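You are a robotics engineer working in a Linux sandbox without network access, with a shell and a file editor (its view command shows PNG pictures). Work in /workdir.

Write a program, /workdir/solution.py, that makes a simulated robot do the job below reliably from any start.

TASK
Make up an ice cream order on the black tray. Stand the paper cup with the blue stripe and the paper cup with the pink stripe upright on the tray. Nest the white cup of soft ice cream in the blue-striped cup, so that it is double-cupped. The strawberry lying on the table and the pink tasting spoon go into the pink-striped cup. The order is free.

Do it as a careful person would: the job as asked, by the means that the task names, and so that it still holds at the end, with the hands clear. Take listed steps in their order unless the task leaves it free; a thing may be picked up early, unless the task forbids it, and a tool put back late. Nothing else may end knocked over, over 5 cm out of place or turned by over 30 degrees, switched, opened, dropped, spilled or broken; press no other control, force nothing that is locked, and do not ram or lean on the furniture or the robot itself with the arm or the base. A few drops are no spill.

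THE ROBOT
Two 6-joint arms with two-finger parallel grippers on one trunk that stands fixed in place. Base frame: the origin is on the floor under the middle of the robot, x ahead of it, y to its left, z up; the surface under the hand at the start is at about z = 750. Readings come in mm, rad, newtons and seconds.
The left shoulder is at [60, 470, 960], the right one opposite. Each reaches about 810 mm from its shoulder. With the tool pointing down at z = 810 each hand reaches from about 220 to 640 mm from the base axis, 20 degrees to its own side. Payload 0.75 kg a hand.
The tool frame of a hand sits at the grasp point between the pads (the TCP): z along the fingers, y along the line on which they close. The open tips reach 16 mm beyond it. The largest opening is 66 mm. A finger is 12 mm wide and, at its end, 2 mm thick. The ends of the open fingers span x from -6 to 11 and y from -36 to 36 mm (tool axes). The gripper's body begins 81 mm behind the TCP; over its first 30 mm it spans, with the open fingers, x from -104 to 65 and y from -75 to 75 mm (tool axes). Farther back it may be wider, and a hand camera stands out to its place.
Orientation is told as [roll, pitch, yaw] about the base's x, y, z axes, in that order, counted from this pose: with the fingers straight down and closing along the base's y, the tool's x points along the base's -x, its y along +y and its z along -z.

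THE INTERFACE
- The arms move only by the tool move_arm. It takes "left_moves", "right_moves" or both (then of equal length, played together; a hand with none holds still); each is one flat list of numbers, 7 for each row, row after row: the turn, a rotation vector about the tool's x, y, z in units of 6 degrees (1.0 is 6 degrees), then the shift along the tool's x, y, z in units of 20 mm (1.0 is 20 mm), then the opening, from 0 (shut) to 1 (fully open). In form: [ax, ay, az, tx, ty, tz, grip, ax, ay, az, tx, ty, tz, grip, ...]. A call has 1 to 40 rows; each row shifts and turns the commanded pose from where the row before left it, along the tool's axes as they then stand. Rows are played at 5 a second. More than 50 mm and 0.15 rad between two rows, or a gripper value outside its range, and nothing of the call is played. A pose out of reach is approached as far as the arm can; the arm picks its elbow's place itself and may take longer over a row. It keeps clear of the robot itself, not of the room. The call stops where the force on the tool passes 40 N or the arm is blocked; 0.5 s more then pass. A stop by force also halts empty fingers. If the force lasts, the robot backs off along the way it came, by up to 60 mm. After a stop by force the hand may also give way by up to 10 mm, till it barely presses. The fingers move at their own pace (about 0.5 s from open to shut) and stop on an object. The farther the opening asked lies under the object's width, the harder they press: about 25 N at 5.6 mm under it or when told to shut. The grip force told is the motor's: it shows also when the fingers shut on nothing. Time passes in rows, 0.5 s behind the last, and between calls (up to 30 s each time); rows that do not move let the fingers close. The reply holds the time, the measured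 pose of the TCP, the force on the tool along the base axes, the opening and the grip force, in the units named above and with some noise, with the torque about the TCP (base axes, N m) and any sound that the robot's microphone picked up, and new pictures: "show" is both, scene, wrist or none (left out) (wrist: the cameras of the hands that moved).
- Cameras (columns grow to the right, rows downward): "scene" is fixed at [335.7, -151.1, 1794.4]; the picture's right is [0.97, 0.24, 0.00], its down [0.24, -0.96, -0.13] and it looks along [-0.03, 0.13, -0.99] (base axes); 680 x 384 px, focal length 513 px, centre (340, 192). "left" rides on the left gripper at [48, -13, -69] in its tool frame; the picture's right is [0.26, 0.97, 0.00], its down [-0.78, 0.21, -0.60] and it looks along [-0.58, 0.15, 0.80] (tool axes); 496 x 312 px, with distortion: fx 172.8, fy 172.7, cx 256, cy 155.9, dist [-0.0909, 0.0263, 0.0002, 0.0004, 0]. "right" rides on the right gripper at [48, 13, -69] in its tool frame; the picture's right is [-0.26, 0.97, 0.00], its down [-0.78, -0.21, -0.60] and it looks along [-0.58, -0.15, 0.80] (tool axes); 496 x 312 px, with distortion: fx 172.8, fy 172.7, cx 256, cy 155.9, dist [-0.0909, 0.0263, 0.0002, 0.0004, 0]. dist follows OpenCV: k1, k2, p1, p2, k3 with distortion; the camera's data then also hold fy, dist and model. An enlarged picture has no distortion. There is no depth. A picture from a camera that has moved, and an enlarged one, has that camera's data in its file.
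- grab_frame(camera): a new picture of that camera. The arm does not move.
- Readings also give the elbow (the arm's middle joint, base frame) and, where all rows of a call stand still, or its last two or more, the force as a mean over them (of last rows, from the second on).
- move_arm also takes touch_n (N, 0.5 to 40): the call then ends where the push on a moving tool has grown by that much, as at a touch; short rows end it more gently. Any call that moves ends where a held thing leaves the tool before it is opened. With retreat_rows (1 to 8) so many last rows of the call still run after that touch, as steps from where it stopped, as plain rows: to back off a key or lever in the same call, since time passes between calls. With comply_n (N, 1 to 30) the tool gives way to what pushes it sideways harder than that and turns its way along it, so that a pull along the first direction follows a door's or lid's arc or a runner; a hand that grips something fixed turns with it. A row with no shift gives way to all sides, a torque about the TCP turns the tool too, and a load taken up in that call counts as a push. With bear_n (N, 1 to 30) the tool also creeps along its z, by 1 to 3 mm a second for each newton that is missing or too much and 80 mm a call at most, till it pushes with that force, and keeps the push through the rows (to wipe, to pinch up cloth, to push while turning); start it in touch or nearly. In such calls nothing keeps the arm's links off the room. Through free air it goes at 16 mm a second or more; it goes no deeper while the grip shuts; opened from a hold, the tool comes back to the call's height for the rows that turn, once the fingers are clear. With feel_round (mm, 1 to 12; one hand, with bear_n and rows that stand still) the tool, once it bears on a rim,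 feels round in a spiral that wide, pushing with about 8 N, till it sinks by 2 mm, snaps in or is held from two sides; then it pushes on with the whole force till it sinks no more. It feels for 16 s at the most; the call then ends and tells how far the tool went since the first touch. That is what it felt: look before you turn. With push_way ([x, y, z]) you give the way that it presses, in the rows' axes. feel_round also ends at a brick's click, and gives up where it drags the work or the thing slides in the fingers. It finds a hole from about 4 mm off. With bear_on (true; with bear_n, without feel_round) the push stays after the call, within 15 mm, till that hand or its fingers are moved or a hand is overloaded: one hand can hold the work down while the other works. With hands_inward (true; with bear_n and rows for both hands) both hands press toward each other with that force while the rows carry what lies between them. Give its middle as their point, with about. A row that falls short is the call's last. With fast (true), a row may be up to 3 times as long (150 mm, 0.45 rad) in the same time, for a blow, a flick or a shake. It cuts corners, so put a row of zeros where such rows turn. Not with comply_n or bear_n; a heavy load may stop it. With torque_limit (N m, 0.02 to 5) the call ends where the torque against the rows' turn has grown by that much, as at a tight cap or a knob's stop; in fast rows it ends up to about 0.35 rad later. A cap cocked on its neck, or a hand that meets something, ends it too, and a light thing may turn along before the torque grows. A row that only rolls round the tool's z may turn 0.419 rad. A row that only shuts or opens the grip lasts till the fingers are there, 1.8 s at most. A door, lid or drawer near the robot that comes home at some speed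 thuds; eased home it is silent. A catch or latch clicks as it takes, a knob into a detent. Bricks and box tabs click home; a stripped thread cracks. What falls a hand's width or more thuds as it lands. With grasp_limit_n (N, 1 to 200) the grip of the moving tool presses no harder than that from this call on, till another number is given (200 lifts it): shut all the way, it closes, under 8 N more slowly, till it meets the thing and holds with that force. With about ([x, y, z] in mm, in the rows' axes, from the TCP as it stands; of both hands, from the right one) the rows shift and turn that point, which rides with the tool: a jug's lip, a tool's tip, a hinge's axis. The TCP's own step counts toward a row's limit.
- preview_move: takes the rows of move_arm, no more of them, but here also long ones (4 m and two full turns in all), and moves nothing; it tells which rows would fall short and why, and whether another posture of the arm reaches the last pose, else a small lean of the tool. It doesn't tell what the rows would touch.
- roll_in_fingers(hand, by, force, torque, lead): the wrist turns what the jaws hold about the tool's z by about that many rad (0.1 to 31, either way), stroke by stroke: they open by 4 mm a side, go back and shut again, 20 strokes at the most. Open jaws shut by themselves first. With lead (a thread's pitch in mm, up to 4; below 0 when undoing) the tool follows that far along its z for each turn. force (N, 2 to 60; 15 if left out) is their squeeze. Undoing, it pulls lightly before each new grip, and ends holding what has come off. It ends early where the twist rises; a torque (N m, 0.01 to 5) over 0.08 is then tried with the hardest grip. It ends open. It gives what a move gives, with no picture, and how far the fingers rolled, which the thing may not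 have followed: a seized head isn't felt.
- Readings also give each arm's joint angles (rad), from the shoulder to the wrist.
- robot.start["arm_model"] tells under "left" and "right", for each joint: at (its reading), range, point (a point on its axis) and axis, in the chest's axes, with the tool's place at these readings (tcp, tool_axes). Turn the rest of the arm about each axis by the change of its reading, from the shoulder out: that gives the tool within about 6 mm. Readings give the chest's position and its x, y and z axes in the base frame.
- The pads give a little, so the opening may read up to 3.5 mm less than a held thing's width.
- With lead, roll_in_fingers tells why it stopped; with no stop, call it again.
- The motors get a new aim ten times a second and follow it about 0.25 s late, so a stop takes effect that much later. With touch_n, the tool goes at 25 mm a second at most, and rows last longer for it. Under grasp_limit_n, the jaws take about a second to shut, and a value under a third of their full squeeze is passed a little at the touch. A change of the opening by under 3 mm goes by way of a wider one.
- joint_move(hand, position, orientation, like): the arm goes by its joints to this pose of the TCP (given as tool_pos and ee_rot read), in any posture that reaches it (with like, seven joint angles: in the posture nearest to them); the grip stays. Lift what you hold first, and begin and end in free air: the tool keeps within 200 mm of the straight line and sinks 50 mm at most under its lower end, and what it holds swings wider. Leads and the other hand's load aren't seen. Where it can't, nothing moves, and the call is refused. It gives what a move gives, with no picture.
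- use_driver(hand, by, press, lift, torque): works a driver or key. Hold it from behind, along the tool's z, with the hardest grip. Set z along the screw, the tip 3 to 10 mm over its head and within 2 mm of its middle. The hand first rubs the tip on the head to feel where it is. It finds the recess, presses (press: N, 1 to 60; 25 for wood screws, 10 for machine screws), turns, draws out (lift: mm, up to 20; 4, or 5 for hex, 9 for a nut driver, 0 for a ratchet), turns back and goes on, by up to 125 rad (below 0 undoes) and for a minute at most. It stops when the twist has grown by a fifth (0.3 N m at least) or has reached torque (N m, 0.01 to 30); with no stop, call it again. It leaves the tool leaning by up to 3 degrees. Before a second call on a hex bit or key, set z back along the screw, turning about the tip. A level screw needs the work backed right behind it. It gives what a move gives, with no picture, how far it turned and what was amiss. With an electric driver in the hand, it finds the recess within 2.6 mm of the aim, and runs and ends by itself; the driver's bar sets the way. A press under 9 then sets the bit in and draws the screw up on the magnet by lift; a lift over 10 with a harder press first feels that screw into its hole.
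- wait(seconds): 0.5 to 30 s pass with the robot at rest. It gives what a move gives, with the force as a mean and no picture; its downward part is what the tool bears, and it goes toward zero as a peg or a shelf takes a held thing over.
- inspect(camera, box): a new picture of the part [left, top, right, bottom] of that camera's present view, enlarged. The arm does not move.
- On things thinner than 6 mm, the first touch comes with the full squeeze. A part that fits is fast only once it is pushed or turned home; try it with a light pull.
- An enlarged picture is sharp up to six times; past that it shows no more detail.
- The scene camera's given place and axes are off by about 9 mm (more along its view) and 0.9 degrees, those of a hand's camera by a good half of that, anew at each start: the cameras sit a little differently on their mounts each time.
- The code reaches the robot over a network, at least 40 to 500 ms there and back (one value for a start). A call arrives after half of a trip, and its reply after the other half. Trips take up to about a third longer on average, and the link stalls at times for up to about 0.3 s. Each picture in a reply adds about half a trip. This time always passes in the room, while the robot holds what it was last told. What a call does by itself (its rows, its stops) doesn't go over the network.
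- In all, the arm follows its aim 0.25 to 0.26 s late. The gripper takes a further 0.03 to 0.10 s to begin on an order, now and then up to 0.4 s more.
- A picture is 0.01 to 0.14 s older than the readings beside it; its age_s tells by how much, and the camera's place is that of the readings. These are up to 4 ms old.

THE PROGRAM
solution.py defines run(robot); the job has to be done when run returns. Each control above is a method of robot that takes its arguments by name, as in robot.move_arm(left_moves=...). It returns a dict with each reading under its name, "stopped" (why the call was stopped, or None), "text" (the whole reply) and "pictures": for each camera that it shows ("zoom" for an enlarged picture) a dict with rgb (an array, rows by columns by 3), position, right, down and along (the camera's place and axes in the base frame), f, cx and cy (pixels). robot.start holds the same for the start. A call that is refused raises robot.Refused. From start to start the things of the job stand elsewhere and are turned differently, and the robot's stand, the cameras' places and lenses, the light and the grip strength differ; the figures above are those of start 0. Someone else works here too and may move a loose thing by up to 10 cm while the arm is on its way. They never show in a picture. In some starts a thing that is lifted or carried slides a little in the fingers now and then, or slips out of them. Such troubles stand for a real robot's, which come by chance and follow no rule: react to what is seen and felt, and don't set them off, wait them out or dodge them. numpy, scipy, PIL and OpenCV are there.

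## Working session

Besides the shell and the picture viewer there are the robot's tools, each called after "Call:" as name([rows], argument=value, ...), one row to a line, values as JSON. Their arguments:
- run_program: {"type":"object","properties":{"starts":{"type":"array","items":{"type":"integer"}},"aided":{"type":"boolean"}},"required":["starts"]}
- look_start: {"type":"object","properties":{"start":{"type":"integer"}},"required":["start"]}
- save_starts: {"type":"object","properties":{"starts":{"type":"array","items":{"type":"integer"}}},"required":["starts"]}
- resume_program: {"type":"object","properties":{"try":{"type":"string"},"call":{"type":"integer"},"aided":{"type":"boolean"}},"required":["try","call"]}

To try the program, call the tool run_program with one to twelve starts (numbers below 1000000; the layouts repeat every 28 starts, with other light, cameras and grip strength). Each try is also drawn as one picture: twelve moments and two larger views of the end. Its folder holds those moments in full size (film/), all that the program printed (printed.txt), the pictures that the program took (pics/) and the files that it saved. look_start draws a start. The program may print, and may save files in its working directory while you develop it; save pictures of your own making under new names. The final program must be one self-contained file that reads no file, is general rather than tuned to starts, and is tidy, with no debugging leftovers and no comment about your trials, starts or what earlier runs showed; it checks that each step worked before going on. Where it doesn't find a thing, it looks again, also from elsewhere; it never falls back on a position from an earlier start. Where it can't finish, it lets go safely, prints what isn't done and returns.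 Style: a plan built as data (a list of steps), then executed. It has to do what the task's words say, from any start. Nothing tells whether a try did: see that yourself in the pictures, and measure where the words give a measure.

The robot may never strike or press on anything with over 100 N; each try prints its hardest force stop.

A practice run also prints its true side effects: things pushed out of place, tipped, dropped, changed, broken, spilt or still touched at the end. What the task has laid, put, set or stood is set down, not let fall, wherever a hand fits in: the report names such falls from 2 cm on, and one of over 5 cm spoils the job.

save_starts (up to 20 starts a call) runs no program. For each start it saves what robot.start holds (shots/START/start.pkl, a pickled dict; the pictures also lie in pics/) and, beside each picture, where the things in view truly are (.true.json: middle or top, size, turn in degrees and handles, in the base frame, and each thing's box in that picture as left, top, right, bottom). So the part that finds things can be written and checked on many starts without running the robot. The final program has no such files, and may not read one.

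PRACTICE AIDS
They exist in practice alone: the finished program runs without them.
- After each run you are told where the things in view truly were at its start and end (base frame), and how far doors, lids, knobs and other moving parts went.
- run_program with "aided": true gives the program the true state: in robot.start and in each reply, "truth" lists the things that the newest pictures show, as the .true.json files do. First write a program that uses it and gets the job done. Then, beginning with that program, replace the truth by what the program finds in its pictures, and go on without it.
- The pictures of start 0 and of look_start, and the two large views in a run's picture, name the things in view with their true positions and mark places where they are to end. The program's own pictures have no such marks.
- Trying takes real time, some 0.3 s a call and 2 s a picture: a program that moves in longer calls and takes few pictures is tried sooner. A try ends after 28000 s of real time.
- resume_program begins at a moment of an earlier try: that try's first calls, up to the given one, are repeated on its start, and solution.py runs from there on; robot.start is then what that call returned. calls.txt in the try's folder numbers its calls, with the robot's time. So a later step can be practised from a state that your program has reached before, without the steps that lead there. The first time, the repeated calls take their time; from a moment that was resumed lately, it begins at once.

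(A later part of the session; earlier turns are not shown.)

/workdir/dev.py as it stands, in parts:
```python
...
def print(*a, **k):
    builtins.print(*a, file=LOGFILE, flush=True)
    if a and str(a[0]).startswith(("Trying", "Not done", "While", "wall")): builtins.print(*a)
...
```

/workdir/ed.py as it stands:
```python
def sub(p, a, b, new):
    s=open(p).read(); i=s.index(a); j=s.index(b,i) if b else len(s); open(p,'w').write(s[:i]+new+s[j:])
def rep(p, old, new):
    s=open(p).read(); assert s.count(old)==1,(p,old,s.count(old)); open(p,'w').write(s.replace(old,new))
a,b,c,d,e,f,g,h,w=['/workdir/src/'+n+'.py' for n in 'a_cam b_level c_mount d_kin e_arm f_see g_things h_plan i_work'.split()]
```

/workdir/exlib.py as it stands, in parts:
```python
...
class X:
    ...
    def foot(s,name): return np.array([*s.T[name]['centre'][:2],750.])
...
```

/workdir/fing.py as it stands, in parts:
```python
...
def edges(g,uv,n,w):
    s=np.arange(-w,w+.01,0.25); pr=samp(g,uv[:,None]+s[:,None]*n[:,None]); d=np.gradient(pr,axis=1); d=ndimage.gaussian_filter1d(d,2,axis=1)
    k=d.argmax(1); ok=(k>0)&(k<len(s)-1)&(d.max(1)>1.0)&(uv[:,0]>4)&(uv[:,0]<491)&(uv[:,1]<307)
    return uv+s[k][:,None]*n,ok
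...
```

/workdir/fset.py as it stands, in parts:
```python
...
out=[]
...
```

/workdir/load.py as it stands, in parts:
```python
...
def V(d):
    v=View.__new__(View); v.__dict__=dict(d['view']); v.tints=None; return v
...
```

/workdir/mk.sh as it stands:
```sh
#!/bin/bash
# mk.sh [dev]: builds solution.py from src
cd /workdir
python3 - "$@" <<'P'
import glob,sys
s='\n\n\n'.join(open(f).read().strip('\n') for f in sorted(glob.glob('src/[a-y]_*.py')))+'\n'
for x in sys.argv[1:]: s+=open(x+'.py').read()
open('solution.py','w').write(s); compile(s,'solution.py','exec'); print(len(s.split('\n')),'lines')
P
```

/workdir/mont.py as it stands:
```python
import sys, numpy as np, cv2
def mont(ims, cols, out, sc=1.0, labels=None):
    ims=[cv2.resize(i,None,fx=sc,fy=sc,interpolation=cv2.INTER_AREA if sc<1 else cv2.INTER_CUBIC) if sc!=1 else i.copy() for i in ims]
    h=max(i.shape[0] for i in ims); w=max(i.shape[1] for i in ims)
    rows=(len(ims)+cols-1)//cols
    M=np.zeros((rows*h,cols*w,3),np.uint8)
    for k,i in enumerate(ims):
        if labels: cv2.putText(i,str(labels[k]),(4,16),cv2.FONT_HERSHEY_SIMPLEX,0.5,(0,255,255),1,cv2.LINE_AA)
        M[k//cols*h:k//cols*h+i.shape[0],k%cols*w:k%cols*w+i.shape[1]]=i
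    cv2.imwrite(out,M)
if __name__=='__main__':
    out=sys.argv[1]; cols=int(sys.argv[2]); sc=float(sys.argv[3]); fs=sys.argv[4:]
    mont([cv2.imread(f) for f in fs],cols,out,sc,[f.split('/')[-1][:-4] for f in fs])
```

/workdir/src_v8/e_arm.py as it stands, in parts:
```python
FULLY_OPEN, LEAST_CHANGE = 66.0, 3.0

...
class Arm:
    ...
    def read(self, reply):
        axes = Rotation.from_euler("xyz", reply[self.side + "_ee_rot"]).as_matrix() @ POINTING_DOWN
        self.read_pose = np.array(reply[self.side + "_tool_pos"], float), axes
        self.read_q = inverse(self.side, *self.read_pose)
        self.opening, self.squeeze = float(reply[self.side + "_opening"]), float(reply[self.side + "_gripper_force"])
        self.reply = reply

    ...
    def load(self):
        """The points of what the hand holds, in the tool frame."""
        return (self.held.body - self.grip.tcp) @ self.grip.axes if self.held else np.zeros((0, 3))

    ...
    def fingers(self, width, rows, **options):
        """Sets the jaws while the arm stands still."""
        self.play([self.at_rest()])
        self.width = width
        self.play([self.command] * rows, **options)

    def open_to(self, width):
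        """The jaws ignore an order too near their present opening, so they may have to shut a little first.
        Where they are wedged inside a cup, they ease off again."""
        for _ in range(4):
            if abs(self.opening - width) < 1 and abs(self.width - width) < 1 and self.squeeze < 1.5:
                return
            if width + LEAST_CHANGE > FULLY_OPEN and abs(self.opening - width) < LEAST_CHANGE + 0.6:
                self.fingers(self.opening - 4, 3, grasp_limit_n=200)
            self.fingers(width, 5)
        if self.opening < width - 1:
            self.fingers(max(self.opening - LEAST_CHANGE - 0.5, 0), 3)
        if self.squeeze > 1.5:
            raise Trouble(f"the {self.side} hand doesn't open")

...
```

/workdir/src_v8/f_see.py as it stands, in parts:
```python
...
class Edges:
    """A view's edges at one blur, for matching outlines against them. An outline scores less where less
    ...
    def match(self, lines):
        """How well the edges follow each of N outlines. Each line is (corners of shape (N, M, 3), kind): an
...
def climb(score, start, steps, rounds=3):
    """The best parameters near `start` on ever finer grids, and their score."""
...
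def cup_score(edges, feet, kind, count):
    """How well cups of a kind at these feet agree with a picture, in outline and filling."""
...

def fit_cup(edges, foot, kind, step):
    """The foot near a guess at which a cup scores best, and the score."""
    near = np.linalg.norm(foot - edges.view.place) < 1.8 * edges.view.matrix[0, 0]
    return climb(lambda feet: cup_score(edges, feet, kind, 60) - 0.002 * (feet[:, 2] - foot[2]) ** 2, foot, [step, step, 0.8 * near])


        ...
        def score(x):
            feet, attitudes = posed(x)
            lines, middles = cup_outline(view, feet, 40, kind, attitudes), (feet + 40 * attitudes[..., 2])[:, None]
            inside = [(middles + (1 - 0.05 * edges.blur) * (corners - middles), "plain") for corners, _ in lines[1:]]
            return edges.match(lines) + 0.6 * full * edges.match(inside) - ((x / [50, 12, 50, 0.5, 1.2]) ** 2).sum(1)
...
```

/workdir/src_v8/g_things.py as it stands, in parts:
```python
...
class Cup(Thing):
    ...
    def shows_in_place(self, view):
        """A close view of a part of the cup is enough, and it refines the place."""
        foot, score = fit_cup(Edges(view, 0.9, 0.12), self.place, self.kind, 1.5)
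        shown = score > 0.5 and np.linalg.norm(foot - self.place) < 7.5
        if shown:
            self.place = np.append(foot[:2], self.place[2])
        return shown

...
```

```bash
cd /workdir; cat relprobe.py | head -40; python3 - <<'P'
import pickle,glob,numpy as np
for p in sorted(glob.glob('runs/0[2-5]*/log.pkl')):
    try: L=pickle.load(open(p,'rb'))
    except Exception as e: continue
    for i,(n,k,r) in enumerate(L):
        if k.get('grasp_limit_n')==200:
            s='left' if 'left_moves' in k else 'right'
            pr=[x for x in L[:i] if s+'_opening' in x[2]][-1][2]
            if pr[s+'_gripper_force']>1:
                nx=[x for x in L[i+1:i+6] if s+'_opening' in x[2]]
                print(p[5:-8],i+1,'before',pr[s+'_opening'],pr[s+'_gripper_force'],'told',round(k[s+'_moves'][6]*66,1),'after',r[s+'_opening'],r[s+'_gripper_force'],(r['stopped'] or '')[:30],[(x[2][s+'_opening'],x[2][s+'_gripper_force']) for x in nx[:3]])
P
```

```text
import pickle
np.set_printoptions(precision=1, suppress=True, linewidth=200)
def arm_at(robot, runname, N):
    L = pickle.load(open(f'/workdir/runs/{runname}/log.pkl', 'rb'))[:N]
    side = 'left' if 'left_moves' in L[-1][1] else 'right'
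    robot.start.setdefault('pictures', {}).update(robot.grab_frame(camera=side)['pictures'])
    arm = Arm(robot, side)
    for n, a, r in L:
        if n == 'joint_move' and a['hand'] == side:
            tcp, axes = np.array(a['position']), Rotation.from_euler('xyz', a['orientation']).as_matrix() @ POINTING_DOWN
        for row in np.reshape(a.get(side + '_moves', []), (-1, 7)):
            tcp, axes = tcp + axes @ row[3:6] * 20, axes @ turn(np.radians(row[:3] * 6)); arm.width = row[6] * 66
    arm.command = tcp, axes
    V = [v for v in pickle.load(open(f'/workdir/runs/{runname}/views.pkl', 'rb')) if v['name'].endswith(side) and int(v['name'].split()[1][1:]) <= N][-1]
    r = L[int(V['name'].split()[1][1:]) - 1][2]
    rq = inverse(side, np.array(r[side + '_tool_pos']), Rotation.from_euler('xyz', r[side + '_ee_rot']).as_matrix() @ POINTING_DOWN)
    arm.offsets = inverse(side, *V['pose']) - rq
    arm.push = inverse(side, *arm.command) - arm.read_q
    return arm
def run(robot):
    runname, N, way = eval(open('/workdir/variant.txt').read())
    arm = arm_at(robot, runname, N); out = []
    def snap(tag):
        r = robot.grab_frame(camera=arm.side)
        out.append(f"{tag} {(arm.pose[0] - tcp) @ np.column_stack([back, np.cross(UP, back), UP])} " + ' '.join(f"{t['name'][:1]}{t['centre']}t{t['tilt']}" for t in r.get('truth', []) if 'blue s' in t['name'] or 'white' in t['name']))
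    tcp, axes = arm.pose; back = -axes[:, 2] * [1, 1, 0]; back /= np.linalg.norm(back)
    snap(f'start {tcp}')
    for d, e, step in way:
        arm.line(tcp + e * UP + d * back, axes, step); snap((d, e))
    print('\n'.join(out))
035_start225 568 before 64.6 9.6 told 60.6 after 62.6 13.7  [(62.6, 13.7), (65.9, 0.0), (65.9, 0.0)]
035_start235 155 before 62.7 10.6 told 58.7 after 61.3 12.8  [(61.3, 12.7), (66.0, 0.1), (66.0, 0.0)]
035_start236 160 before 62.9 9.7 told 58.9 after 60.5 9.6  [(60.5, 9.5), (65.8, 0.1), (65.8, 0.1)]
035_start238 81 before 62.7 11.9 told 58.7 after 61.7 12.0  [(61.7, 11.9), (65.8, 0.0), (65.8, 0.1)]
035_start240 148 before 62.5 9.9 told 58.5 after 60.1 9.4  [(60.1, 10.0), (66.0, 0.1), (66.0, 0.2)]
035_start242 169 before 62.5 9.8 told 58.5 after 59.8 10.0  [(59.8, 10.5), (66.2, 0.1), (66.2, 0.0)]
036_start248 157 before 62.8 10.4 told 58.8 after 60.9 10.4  [(60.9, 10.9), (66.0, 0.0), (66.0, 0.0)]
040_start252 46 before 62.7 9.1 told 58.7 after 60.3 7.4  [(60.3, 7.9), (66.1, 0.0), (66.1, 0.1)]
041_start252 28 before 62.2 10.0 told 58.0 after 59.6 7.6  [(59.6, 8.0), (66.0, 0.2), (66.0, 0.1)]
042_start252 29 before 62.4 9.4 told 58.0 after 59.9 8.2  [(59.9, 7.7), (66.1, 0.1), (66.1, 0.0)]
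056_start400146 173 before 62.5 9.9 told 58.5 after 60.9 15.6  [(60.9, 14.2), (66.2, 0.0), (66.2, 0.0)]
```

```bash
cd /workdir; python3 - <<'P'
import pickle,glob,numpy as np
# every order to open fully: opening before, told before, result
rows=[]
for p in sorted(glob.glob('runs/0*/log.pkl')):
    try: L=pickle.load(open(p,'rb'))
    except Exception as e: continue
    for s in ('left','right'):
        prev=None;told=66
        for i,(n,k,r) in enumerate(L):
            if s+'_moves' in k and prev is not None:
                t=k[s+'_moves'][-1]*66
                if t>65.9 and told<65.9 and prev[0]>60: rows.append((prev[0],prev[1],round(told,1),r[s+'_opening'],r[s+'_gripper_force'],p[5:-8],i+1))
                told=t
            if s+'_opening' in r: prev=(r[s+'_opening'],r[s+'_gripper_force'])
rows.sort()
print(len(rows)); 
for r in rows:
    if r[0]>62.2 or r[3]<65: print(r)
P
```

```text
37
(62.3, 9.4, 57.0, 65.8, 0.1, '036_start246', 159)
(62.3, 9.8, 57.0, 66.3, 0.1, '036_start247', 161)
(62.3, 10.1, 57.0, 66.0, 0.1, '048_start300', 26)
(62.3, 10.1, 57.0, 66.2, 0.1, '035_start239', 147)
(62.3, 10.7, 57.0, 66.1, 0.4, '035_start237', 155)
(62.4, 9.7, 57.0, 65.9, 0.0, '036_start244', 160)
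(62.4, 10.5, 57.0, 66.0, 0.0, '048_start303', 27)
(62.6, 13.7, 60.6, 65.9, 0.0, '035_start225', 570)
```

```bash
cd /workdir; cat > solution.py <<'P'
def run(robot):
    def show(tag, r, s='right'): print(tag, r[s + '_opening'], r[s + '_gripper_force'], r[s + '_contact_force'], r.get('stopped'))
    show('at', robot.start)
    show('open', robot.move_arm(right_moves=[0, 0, 0, 0, 0, 0, 1] * 5))
    show('open', robot.move_arm(right_moves=[0, 0, 0, 0, 0, 0, 1] * 5))
    for w in (65, 64, 63.5, 63.2, 62.8, 62.4):
        robot.move_arm(left_moves=[0, 0, 0, 0, 0, 0, 50 / 66] * 4)
        show(f'left to {w}', robot.move_arm(left_moves=[0, 0, 0, 0, 0, 0, w / 66] * 4), 'left')
        show('   then 66', robot.move_arm(left_moves=[0, 0, 0, 0, 0, 0, 1] * 4), 'left')
P
```

```text
(no output)
```

Call:
resume_program(try="057_start500320", call=163, aided=true)

```text
start 500320: the program ran to its end; ended at 354 s after 20 calls; force stops 0; side effects: none; picture: runs/059_start500320/film.png
truly, at the start (base frame, mm): blue striped paper cup middle [238.0, -40.0, 786.0], turned -2.0 degrees; serving tray middle [498.0, 0.0, 758.0], turned -84.0 degrees; small white ice cream cup middle [327.0, -262.0, 804.0], turned 100.0 degrees; pink striped paper cup middle [384.0, 194.0, 786.0], turned -103.0 degrees; strawberry middle [677.0, 219.0, 765.0], turned -159.0 degrees; tasting spoon middle [246.0, 86.0, 752.0], turned -174.0 degrees; marker pen middle [500.0, -270.0, 759.0], turned -85.0 degrees; data lead plug middle [578.0, -315.0, 753.0], turned -165.0 degrees
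truly, at the end (base frame, mm): blue striped paper cup middle [427.0, -41.0, 790.0], turned -73.0 degrees; serving tray middle [498.0, 0.0, 758.0], turned -84.0 degrees; small white ice cream cup middle [427.0, -41.0, 834.0], turned 160.0 degrees; pink striped paper cup middle [535.0, 38.0, 790.0], turned 166.0 degrees; strawberry middle [538.0, 41.0, 773.0], turned 170.0 degrees; tasting spoon middle [556.0, 29.0, 810.0], turned -167.0 degrees; marker pen middle [500.0, -270.0, 759.0], turned -85.0 degrees; data lead plug middle [578.0, -315.0, 753.0], turned -165.0 degrees; paper cup middle [505.0, 590.0, 786.0], turned -40.0 degrees; paper cup middle [510.0, 690.0, 786.0], turned -90.0 degrees; green striped paper cup middle [615.0, 590.0, 786.0], turned 160.0 degrees; tasting spoon middle [621.0, 453.0, 752.0], turned -89.0 degrees
truly, parts that move: kitchen scale tare button slides from 0 (shut) to 2 (open) mm: -0 at the start, -0 to -0 on the way, -0 at the end; dial turns from 0 (shut) to 355 (open) degrees: 0 at the start, 0 to 0 on the way, 0 at the end
at 62.6 9.7 [4.8, 12.7, -2.5] None
open 65.8 0.0 [4.5, 11.5, -2.1] None
open 65.8 0.0 [5.1, 8.0, -1.6] None
left to 65 64.7 0.1 [-2.0, -1.2, -2.7] None
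   then 66 64.7 0.0 [-2.1, 0.7, -2.0] None
left to 64 63.9 0.2 [0.2, 1.5, -1.2] None
   then 66 63.9 0.0 [-0.2, 0.9, -1.0] None
left to 63.5 63.4 0.1 [-2.0, 0.2, -1.7] None
   then 66 66.0 0.0 [-0.5, -0.7, -0.8] None
left to 63.2 62.9 0.0 [-2.5, 0.4, -1.6] None
   then 66 66.2 0.0 [-2.1, -0.2, -2.0] None
left to 62.8 62.4 0.0 [-3.0, 0.4, -1.8] None
   then 66 65.7 0.0 [0.7, -0.2, -0.1] None
left to 62.4 62.7 0.1 [-1.8, -0.1, -1.3] None
   then 66 65.3 0.0 [-2.3, -0.6, -1.6] None
```

```bash
cd /workdir; cat > solution.py <<'P'
def run(robot):
    def show(tag, r, s='right'): print(tag, r[s + '_opening'], r[s + '_gripper_force'], r[s + '_contact_force'], r.get('stopped'), [l for l in r['text'].split('\n') if 'sound' in l or 'heard' in l])
    show('at', robot.start)
    show('squeeze', robot.move_arm(right_moves=[0, 0, 0, 0, 0, 0, 58.6 / 66] * 3, grasp_limit_n=200))
    show('wait', robot.wait(seconds=0.5))
P
```

```text
(no output)
```

Call:
resume_program(try="057_start500320", call=163, aided=true)

```text
start 500320: the program ran to its end; ended at 318 s after 2 calls; force stops 0; side effects: served cup broken; served cup is still touched; paper cup is still touched; picture: runs/060_start500320/film.png
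truly, at the start (base frame, mm): blue striped paper cup middle [238.0, -40.0, 786.0], turned -2.0 degrees; serving tray middle [498.0, 0.0, 758.0], turned -84.0 degrees; small white ice cream cup middle [327.0, -262.0, 804.0], turned 100.0 degrees; pink striped paper cup middle [384.0, 194.0, 786.0], turned -103.0 degrees; strawberry middle [677.0, 219.0, 765.0], turned -159.0 degrees; tasting spoon middle [246.0, 86.0, 752.0], turned -174.0 degrees; marker pen middle [500.0, -270.0, 759.0], turned -85.0 degrees; data lead plug middle [578.0, -315.0, 753.0], turned -165.0 degrees
truly, at the end (base frame, mm): blue striped paper cup middle [427.0, -39.0, 790.0], turned -73.0 degrees; serving tray middle [498.0, 0.0, 758.0], turned -84.0 degrees; small white ice cream cup middle [427.0, -40.0, 831.0], turned 161.0 degrees; pink striped paper cup middle [535.0, 38.0, 790.0], turned 166.0 degrees; strawberry middle [538.0, 41.0, 773.0], turned 170.0 degrees; marker pen middle [500.0, -270.0, 759.0], turned -85.0 degrees; data lead plug middle [578.0, -315.0, 753.0], turned -165.0 degrees; paper cup middle [505.0, 590.0, 786.0], turned -40.0 degrees; paper cup middle [510.0, 690.0, 786.0], turned -90.0 degrees; green striped paper cup middle [615.0, 590.0, 786.0], turned 160.0 degrees; tasting spoon middle [621.0, 453.0, 752.0], turned -89.0 degrees
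at 62.6 9.7 [4.8, 12.7, -2.5] None []
squeeze 58.6 0.0 [-3.5, -7.7, 1.6] stopped in row 3 (right hand): the held thing left the tool; the commanded pose is now the measured one []
wait 58.6 0.5 [-0.4, -1.7, 0.7] None []
```

```bash
cd /workdir; cat > solution.py <<'P'
def run(robot):
    def show(tag, r, s='right'): print(tag, r[s + '_opening'], r[s + '_gripper_force'], r[s + '_contact_force'], r.get('stopped'))
    show('at', robot.start)
    for f in (12, 13, 14, 15, 16, 17, 18, 19, 20, 22, 24, 27, 30):
        r = robot.move_arm(right_moves=[0, 0, 0, 0, 0, 0, 50 / 66] * 4, grasp_limit_n=f); show(f, r)
        if r['right_gripper_force'] < 3: break
P
```

```text
(no output)
```

Call:
resume_program(try="057_start500320", call=163, aided=true)

```text
start 500320: the program ran to its end; ended at 340 s after 13 calls; force stops 0; side effects: served cup broken; served cup is still touched; paper cup does not stay where it was left; picture: runs/061_start500320/film.png
truly, at the start (base frame, mm): blue striped paper cup middle [238.0, -40.0, 786.0], turned -2.0 degrees; serving tray middle [498.0, 0.0, 758.0], turned -84.0 degrees; small white ice cream cup middle [327.0, -262.0, 804.0], turned 100.0 degrees; pink striped paper cup middle [384.0, 194.0, 786.0], turned -103.0 degrees; strawberry middle [677.0, 219.0, 765.0], turned -159.0 degrees; tasting spoon middle [246.0, 86.0, 752.0], turned -174.0 degrees; marker pen middle [500.0, -270.0, 759.0], turned -85.0 degrees; data lead plug middle [578.0, -315.0, 753.0], turned -165.0 degrees
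truly, at the end (base frame, mm): blue striped paper cup middle [426.0, -41.0, 790.0], turned -73.0 degrees; serving tray middle [498.0, 0.0, 758.0], turned -84.0 degrees; small white ice cream cup middle [426.0, -42.0, 832.0], turned 161.0 degrees; pink striped paper cup middle [535.0, 38.0, 790.0], turned 166.0 degrees; strawberry middle [538.0, 41.0, 773.0], turned 170.0 degrees; marker pen middle [500.0, -270.0, 759.0], turned -85.0 degrees; data lead plug middle [578.0, -315.0, 753.0], turned -165.0 degrees; paper cup middle [505.0, 590.0, 786.0], turned -40.0 degrees; paper cup middle [510.0, 690.0, 786.0], turned -90.0 degrees; green striped paper cup middle [615.0, 590.0, 786.0], turned 160.0 degrees; tasting spoon middle [621.0, 453.0, 752.0], turned -89.0 degrees
at 62.6 9.7 [4.8, 12.7, -2.5] None
12 62.6 9.3 [3.8, 10.5, -2.4] None
13 61.7 10.5 [1.2, 6.9, -4.7] None
14 59.7 11.7 [1.3, 0.8, -2.5] None
15 58.9 13.3 [0.5, 0.3, -2.2] None
16 55.8 13.5 [2.1, 6.1, -1.9] None
17 54.0 14.8 [0.8, 0.2, -2.8] None
18 52.7 15.3 [1.9, 4.6, -2.9] None
19 52.9 14.8 [2.8, 4.1, -3.3] None
20 52.9 15.3 [2.0, 4.5, -3.0] None
22 52.9 15.8 [1.1, 3.4, -3.0] None
24 52.9 15.6 [0.8, 1.8, -3.3] None
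27 52.9 15.2 [1.7, 3.1, -1.9] None
30 52.9 15.2 [0.8, 3.4, -2.9] None
```

```bash
cd /workdir; python3 - <<'P'
import pickle,glob,numpy as np
L=pickle.load(open('runs/035_start225/log.pkl','rb'))
for i,(n,k,r) in enumerate(L,1):
    if 555<i<574:
      for s in ('left','right'):
        if s+'_moves' in k: print(i,s,n,r['clock'],len(k[s+'_moves'])//7,round(k[s+'_moves'][-1]*66,1),k.get('grasp_limit_n'),r[s+'_tool_pos'],r[s+'_opening'],r[s+'_gripper_force'],(r['stopped'] or '')[:40])
# openings and forces at which the white cup was held
o=[]
for p in sorted(glob.glob('runs/0[3-5]*/log.pkl')):
    try: L=pickle.load(open(p,'rb'))
    except Exception as e: continue
    for s in ('left','right'):
        v=[(r[s+'_opening'],r[s+'_gripper_force']) for n,k,r in L if s+'_moves' in k and abs(k[s+'_moves'][-1]*66-57)<0.1 and r[s+'_gripper_force']>3]
        if v: v=np.array(v); o.append((*v.max(0),*np.median(v,0)))
o=np.array(o); print(len(o)); print(np.sort(o[:,0])[-25:]); print(np.sort(o[:,1])[-25:]); print(np.percentile(o[:,3],[0,10,50,90,100]))
P
```

```text
556 left move_arm 1491.0 13 24.0 None [339.0, 411.4, 970.1] 23.7 0.1 
557 left move_arm 1492.0 1 24.0 None [339.0, 411.7, 970.0] 23.7 0.0 
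558 left move_arm 1500.2 19 24.0 None [471.6, 459.4, 959.4] 23.7 0.1 
559 left move_arm 1501.2 1 24.0 None [471.1, 459.5, 959.0] 23.7 0.0 
560 left move_arm 1504.6 9 24.0 None [427.0, 496.9, 871.9] 23.7 0.1 
561 left move_arm 1505.8 1 24.0 None [426.1, 497.1, 871.4] 23.7 0.0 
562 left move_arm 1510.4 13 24.0 None [306.1, 511.7, 1049.2] 23.7 0.1 
563 right move_arm 1513.8 13 24.0 None [338.8, -389.5, 963.6] 64.6 10.0 
564 right move_arm 1514.8 1 24.0 None [338.8, -389.8, 963.5] 64.6 10.2 
565 right move_arm 1521.2 11 24.0 None [464.2, -282.9, 965.4] 64.6 9.9 
566 right move_arm 1522.2 1 24.0 None [464.6, -283.0, 966.3] 64.6 9.3 
567 right move_arm 1524.6 1 24.0 None [464.9, -283.1, 966.4] 64.6 9.6 
568 right move_arm 1526.2 3 60.6 200 [465.0, -283.0, 966.6] 62.6 13.7 
569 right move_arm 1527.3 1 60.6 None [465.1, -283.0, 966.7] 62.6 13.7 
570 right move_arm 1529.1 5 66.0 None [465.2, -283.0, 967.4] 65.9 0.0 
571 right move_arm 1533.4 15 66.0 None [340.4, -158.9, 900.9] 65.9 0.0 
572 right move_arm 1534.4 1 66.0 None [340.0, -159.6, 899.7] 65.9 0.1 
573 right move_arm 1538.9 9 66.0 None [331.0, -103.3, 896.9] 65.9 0.0 
42
[62.  62.1 62.1 62.2 62.2 62.2 62.2 62.3 62.3 62.4 62.4 62.4 62.4 62.5
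 62.5 62.5 62.5 62.5 62.6 62.7 62.7 62.8 62.8 62.8 62.9]
[10.4 10.4 10.4 10.5 10.5 10.5 10.5 10.5 10.7 10.7 10.8 10.9 11.  11.
 11.1 11.2 11.4 11.4 11.5 11.8 11.8 11.9 11.9 12.  12.1]
[ 9.3    9.7    9.9   10.895 11.55 ]
```

```bash
cd /workdir; python3 - <<'P'
from ed import *
rep(e,'''        """The jaws ignore an order too near their present opening, so they may have to shut a little first.
        Where they are wedged inside a cup, they ease off again."""
        for _ in range(4):
            if abs(self.opening - width) < 1 and abs(self.width - width) < 1 and self.squeeze < 1.5:
                return
            if width + LEAST_CHANGE > FULLY_OPEN and abs(self.opening - width) < LEAST_CHANGE + 0.6:
                self.fingers(self.opening - 4, 3, grasp_limit_n=200)
''','''        """The jaws ignore an order too near their present opening; then they shut a little first, less hard
        than would crush a cup. Where they are wedged inside a cup, they ease off again."""
        for attempt in range(4):
            if abs(self.opening - width) < 1 and abs(self.width - width) < 1 and self.squeeze < 1.5:
                return
            if attempt and width + LEAST_CHANGE > FULLY_OPEN and abs(self.opening - width) < LEAST_CHANGE:
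                self.fingers(self.opening - 6, 5, grasp_limit_n=SAFE_SQUEEZE)
''')
rep(e,"FULLY_OPEN, LEAST_CHANGE = 66.0, 3.0","FULLY_OPEN, LEAST_CHANGE, SAFE_SQUEEZE = 66.0, 3.0, 13.5")
P
cat load.py; cat fset.py; cat > pt.py <<'P'
# spread of the last-look fits, with and without a prior on the shift
import glob,pickle,numpy as np,re
from load import *
import solution as S
rng=np.random.default_rng(0); out=[]
for run in sorted(glob.glob('runs/05[68]_*')):
    Vs=pickle.load(open(run+'/views.pkl','rb')); lines=open(run+'/log.txt').read().split('\n')
    for a,b in zip(lines,lines[1:]):
        m=re.match(r'\s+in place (\w+ cup): (\w+) \(array\(\[(.*?)\]\), (.*?)\) \[(.*)\]',b)
        if not m: continue
        n=int(re.match(r'\s+\[(\d+) ',a).group(1)); d=Vs[n]; v=V(d); name=m.group(1)
        ts=[t for t in d['truth'] if t['name']=={'blue cup':'blue striped paper cup','pink cup':'pink striped paper cup','white cup':'small white ice cream cup'}[name]]
        if not ts: continue
        t=ts[0]; shift=np.array(m.group(3).split(','),float); err=np.array(m.group(5).split(),float)
        before=np.append(t['centre'][:2]+err-shift[:2]*(m.group(2)=='True'),754 if t['foot_top_z'][0]>752 else 750); kind='full' if 'white' in name else 'empty'
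        E=S.Edges(v,0.9,0.12); r=[]
        for firm in (0,0.001,0.002,0.004):
            f,s=S.climb(lambda feet:S.cup_score(E,feet,kind,60)-0.002*(feet[:,2]-before[2])**2-firm*((feet-before)[:,:2]**2).sum(1),before,[1.5,1.5,0.8])
            r.append([np.linalg.norm((f-before)[:2]),s])
        out.append(r)
        if r[0][0]>3.5 or min(x[1] for x in r)<0.5: print(run[5:],n,name,d['held'],np.round(r,2).tolist(),(before[:2]-t['centre'][:2]).round(1))
print(len(out),np.mean(out,0))
P
./mk.sh; OMP_NUM_THREADS=1 python3 pt.py
```

```text
import glob,pickle,json,sys,time
for f in sorted(glob.glob('/workdir/src/[a-y]_*.py')): exec(compile(open(f).read(),f,'exec'))
from mont import mont
np.set_printoptions(precision=1, suppress=True, linewidth=200)
def V(d):
    v=View.__new__(View); v.__dict__=dict(d['view']); v.tints=None; return v
def draw(v,im,lines,sc,col=(0,0,255)):
    for c,p in lines:
        for uv in v.pixels(c):
            for q in uv: cv2.circle(im,tuple(((q+.5)*sc*16-8).round().astype(int)),16,col,-1,cv2.LINE_AA,4)
from load import *
out=[]
for p in sorted(glob.glob('runs/04[78]*/views.pkl')+glob.glob('runs/056_start311/views.pkl')+glob.glob('runs/05[7-9]*/views.pkl')+glob.glob('runs/06*/views.pkl')):
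    try: D=pickle.load(open(p,'rb'))
    except Exception: continue
    last={}
    for d in D:
        v=V(d); kind='scene' if 'scene' in d['name'] else 'zoom' if 'zoom' in d['name'] else 'hand'
        for t in d.get('truth') or []:
            if 'cup' in t['name'] and 60<t['tilt']<110 and t['centre'][2]<800 and 'snap' not in d['name']:
                c=np.array(t['centre']); share=v.sample(v.usable,(c+circle(35,0.,AROUND))[None])[1].mean()
                key=(t['name'],kind,tuple((c/8).round()),tuple((v.place/20).round()),tuple((v.matrix[:2,2]/40).round()))
                if share>0.7 and key not in last and (kind!='hand' or np.linalg.norm(v.place-c)<450):
                    last[key]=1; out.append(dict(view=d['view'],t=t,kind=kind,name=p.split('/')[1][9:]+' '+d['name']))
pickle.dump(out,open('fset.pkl','wb')); ims=[]
for d in out:
    v=V(d); c=np.array(d['t']['centre']); sc=90/(60*v.matrix[0,0]/np.linalg.norm(c-v.place))*0.8
    im=cv2.resize(cv2.cvtColor(v.rgb,cv2.COLOR_RGB2BGR),None,fx=sc,fy=sc); ims.append(cv2.getRectSubPix(im,(190,190),tuple(map(float,v.pixels(c)*sc))))
print(len(out),Counter((d['kind'],d['t']['name'][:5]) for d in out)); print(out[0]['t'])
k=max(1,len(ims)//40); mont(ims[::k][:48],8,'t.png',1,[d['name'] for d in out][::k][:48])
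1857 lines
056_start310 12 pink cup spoon [[9.93, 0.0], [0.0, 0.0], [0.0, 0.0], [0.0, 0.0]] [0.3 2.9]
056_start310 15 pink cup spoon [[9.93, 0.0], [0.0, 0.0], [0.0, 0.0], [0.0, 0.0]] [-0.4  5.1]
056_start311 11 pink cup spoon [[9.93, 0.0], [0.0, 0.0], [0.0, 0.0], [0.0, 0.0]] [4.9 2.4]
056_start311 14 pink cup spoon [[9.93, 0.0], [0.0, 0.0], [0.0, 0.0], [0.0, 0.0]] [4.4 3.7]
056_start400001 11 pink cup spoon [[9.93, 0.0], [0.0, 0.0], [0.0, 0.0], [0.0, 0.0]] [0.7 3.9]
056_start400001 14 pink cup spoon [[9.93, 0.0], [0.0, 0.0], [0.0, 0.0], [0.0, 0.0]] [-0.7  4. ]
056_start400291 11 pink cup spoon [[9.93, 0.0], [0.0, 0.0], [0.0, 0.0], [0.0, 0.0]] [-2.3 -5.2]
056_start400291 14 pink cup spoon [[9.93, 0.0], [0.0, 0.0], [0.0, 0.0], [0.0, 0.0]] [-2.8 -6.6]
058_start500320 50 white cup None [[7.18, 0.76], [0.36, 0.77], [0.36, 0.77], [0.36, 0.77]] [-2.9  2.5]
058_start500320 57 white cup None [[6.01, 0.78], [3.96, 0.75], [1.16, 0.75], [0.87, 0.75]] [-3.   1.4]
142 [[1.1 0.8]
 [0.5 0.8]
 [0.4 0.8]
 [0.4 0.8]]
```

```bash
cd /workdir; python3 - <<'P'
from ed import *
rep(f,'''def fit_cup(edges, foot, kind, step):
    """The foot near a guess at which a cup scores best, and the score."""
    near = np.linalg.norm(foot - edges.view.place) < 1.8 * edges.view.matrix[0, 0]
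    return climb(lambda feet: cup_score(edges, feet, kind, 60) - 0.002 * (feet[:, 2] - foot[2]) ** 2, foot, [step, step, 0.8 * near])
''','''def fit_cup(edges, foot, kind, step, trust=0.0):
    """The foot near a guess at which a cup scores best, and the score. `trust` holds it to the guess."""
    near = np.linalg.norm(foot - edges.view.place) < 1.8 * edges.view.matrix[0, 0]
    return climb(lambda feet: cup_score(edges, feet, kind, 60) - (feet - foot) ** 2 @ [trust, trust, 0.002], foot, [step, step, 0.8 * near])
''')
rep(g,"self.place, self.kind, 1.5)","self.place, self.kind, 1.5, trust=0.002)")
P
./mk.sh; cp solution.py clean_v9.py; rm -rf src_v9; cp -r src src_v9; python3 -c "print([600001+29*k for k in range(12)], [(600001+29*k)%28 for k in range(12)])"
```

```text
1857 lines
[600001, 600030, 600059, 600088, 600117, 600146, 600175, 600204, 600233, 600262, 600291, 600320] [17, 18, 19, 20, 21, 22, 23, 24, 25, 26, 27, 0]
```

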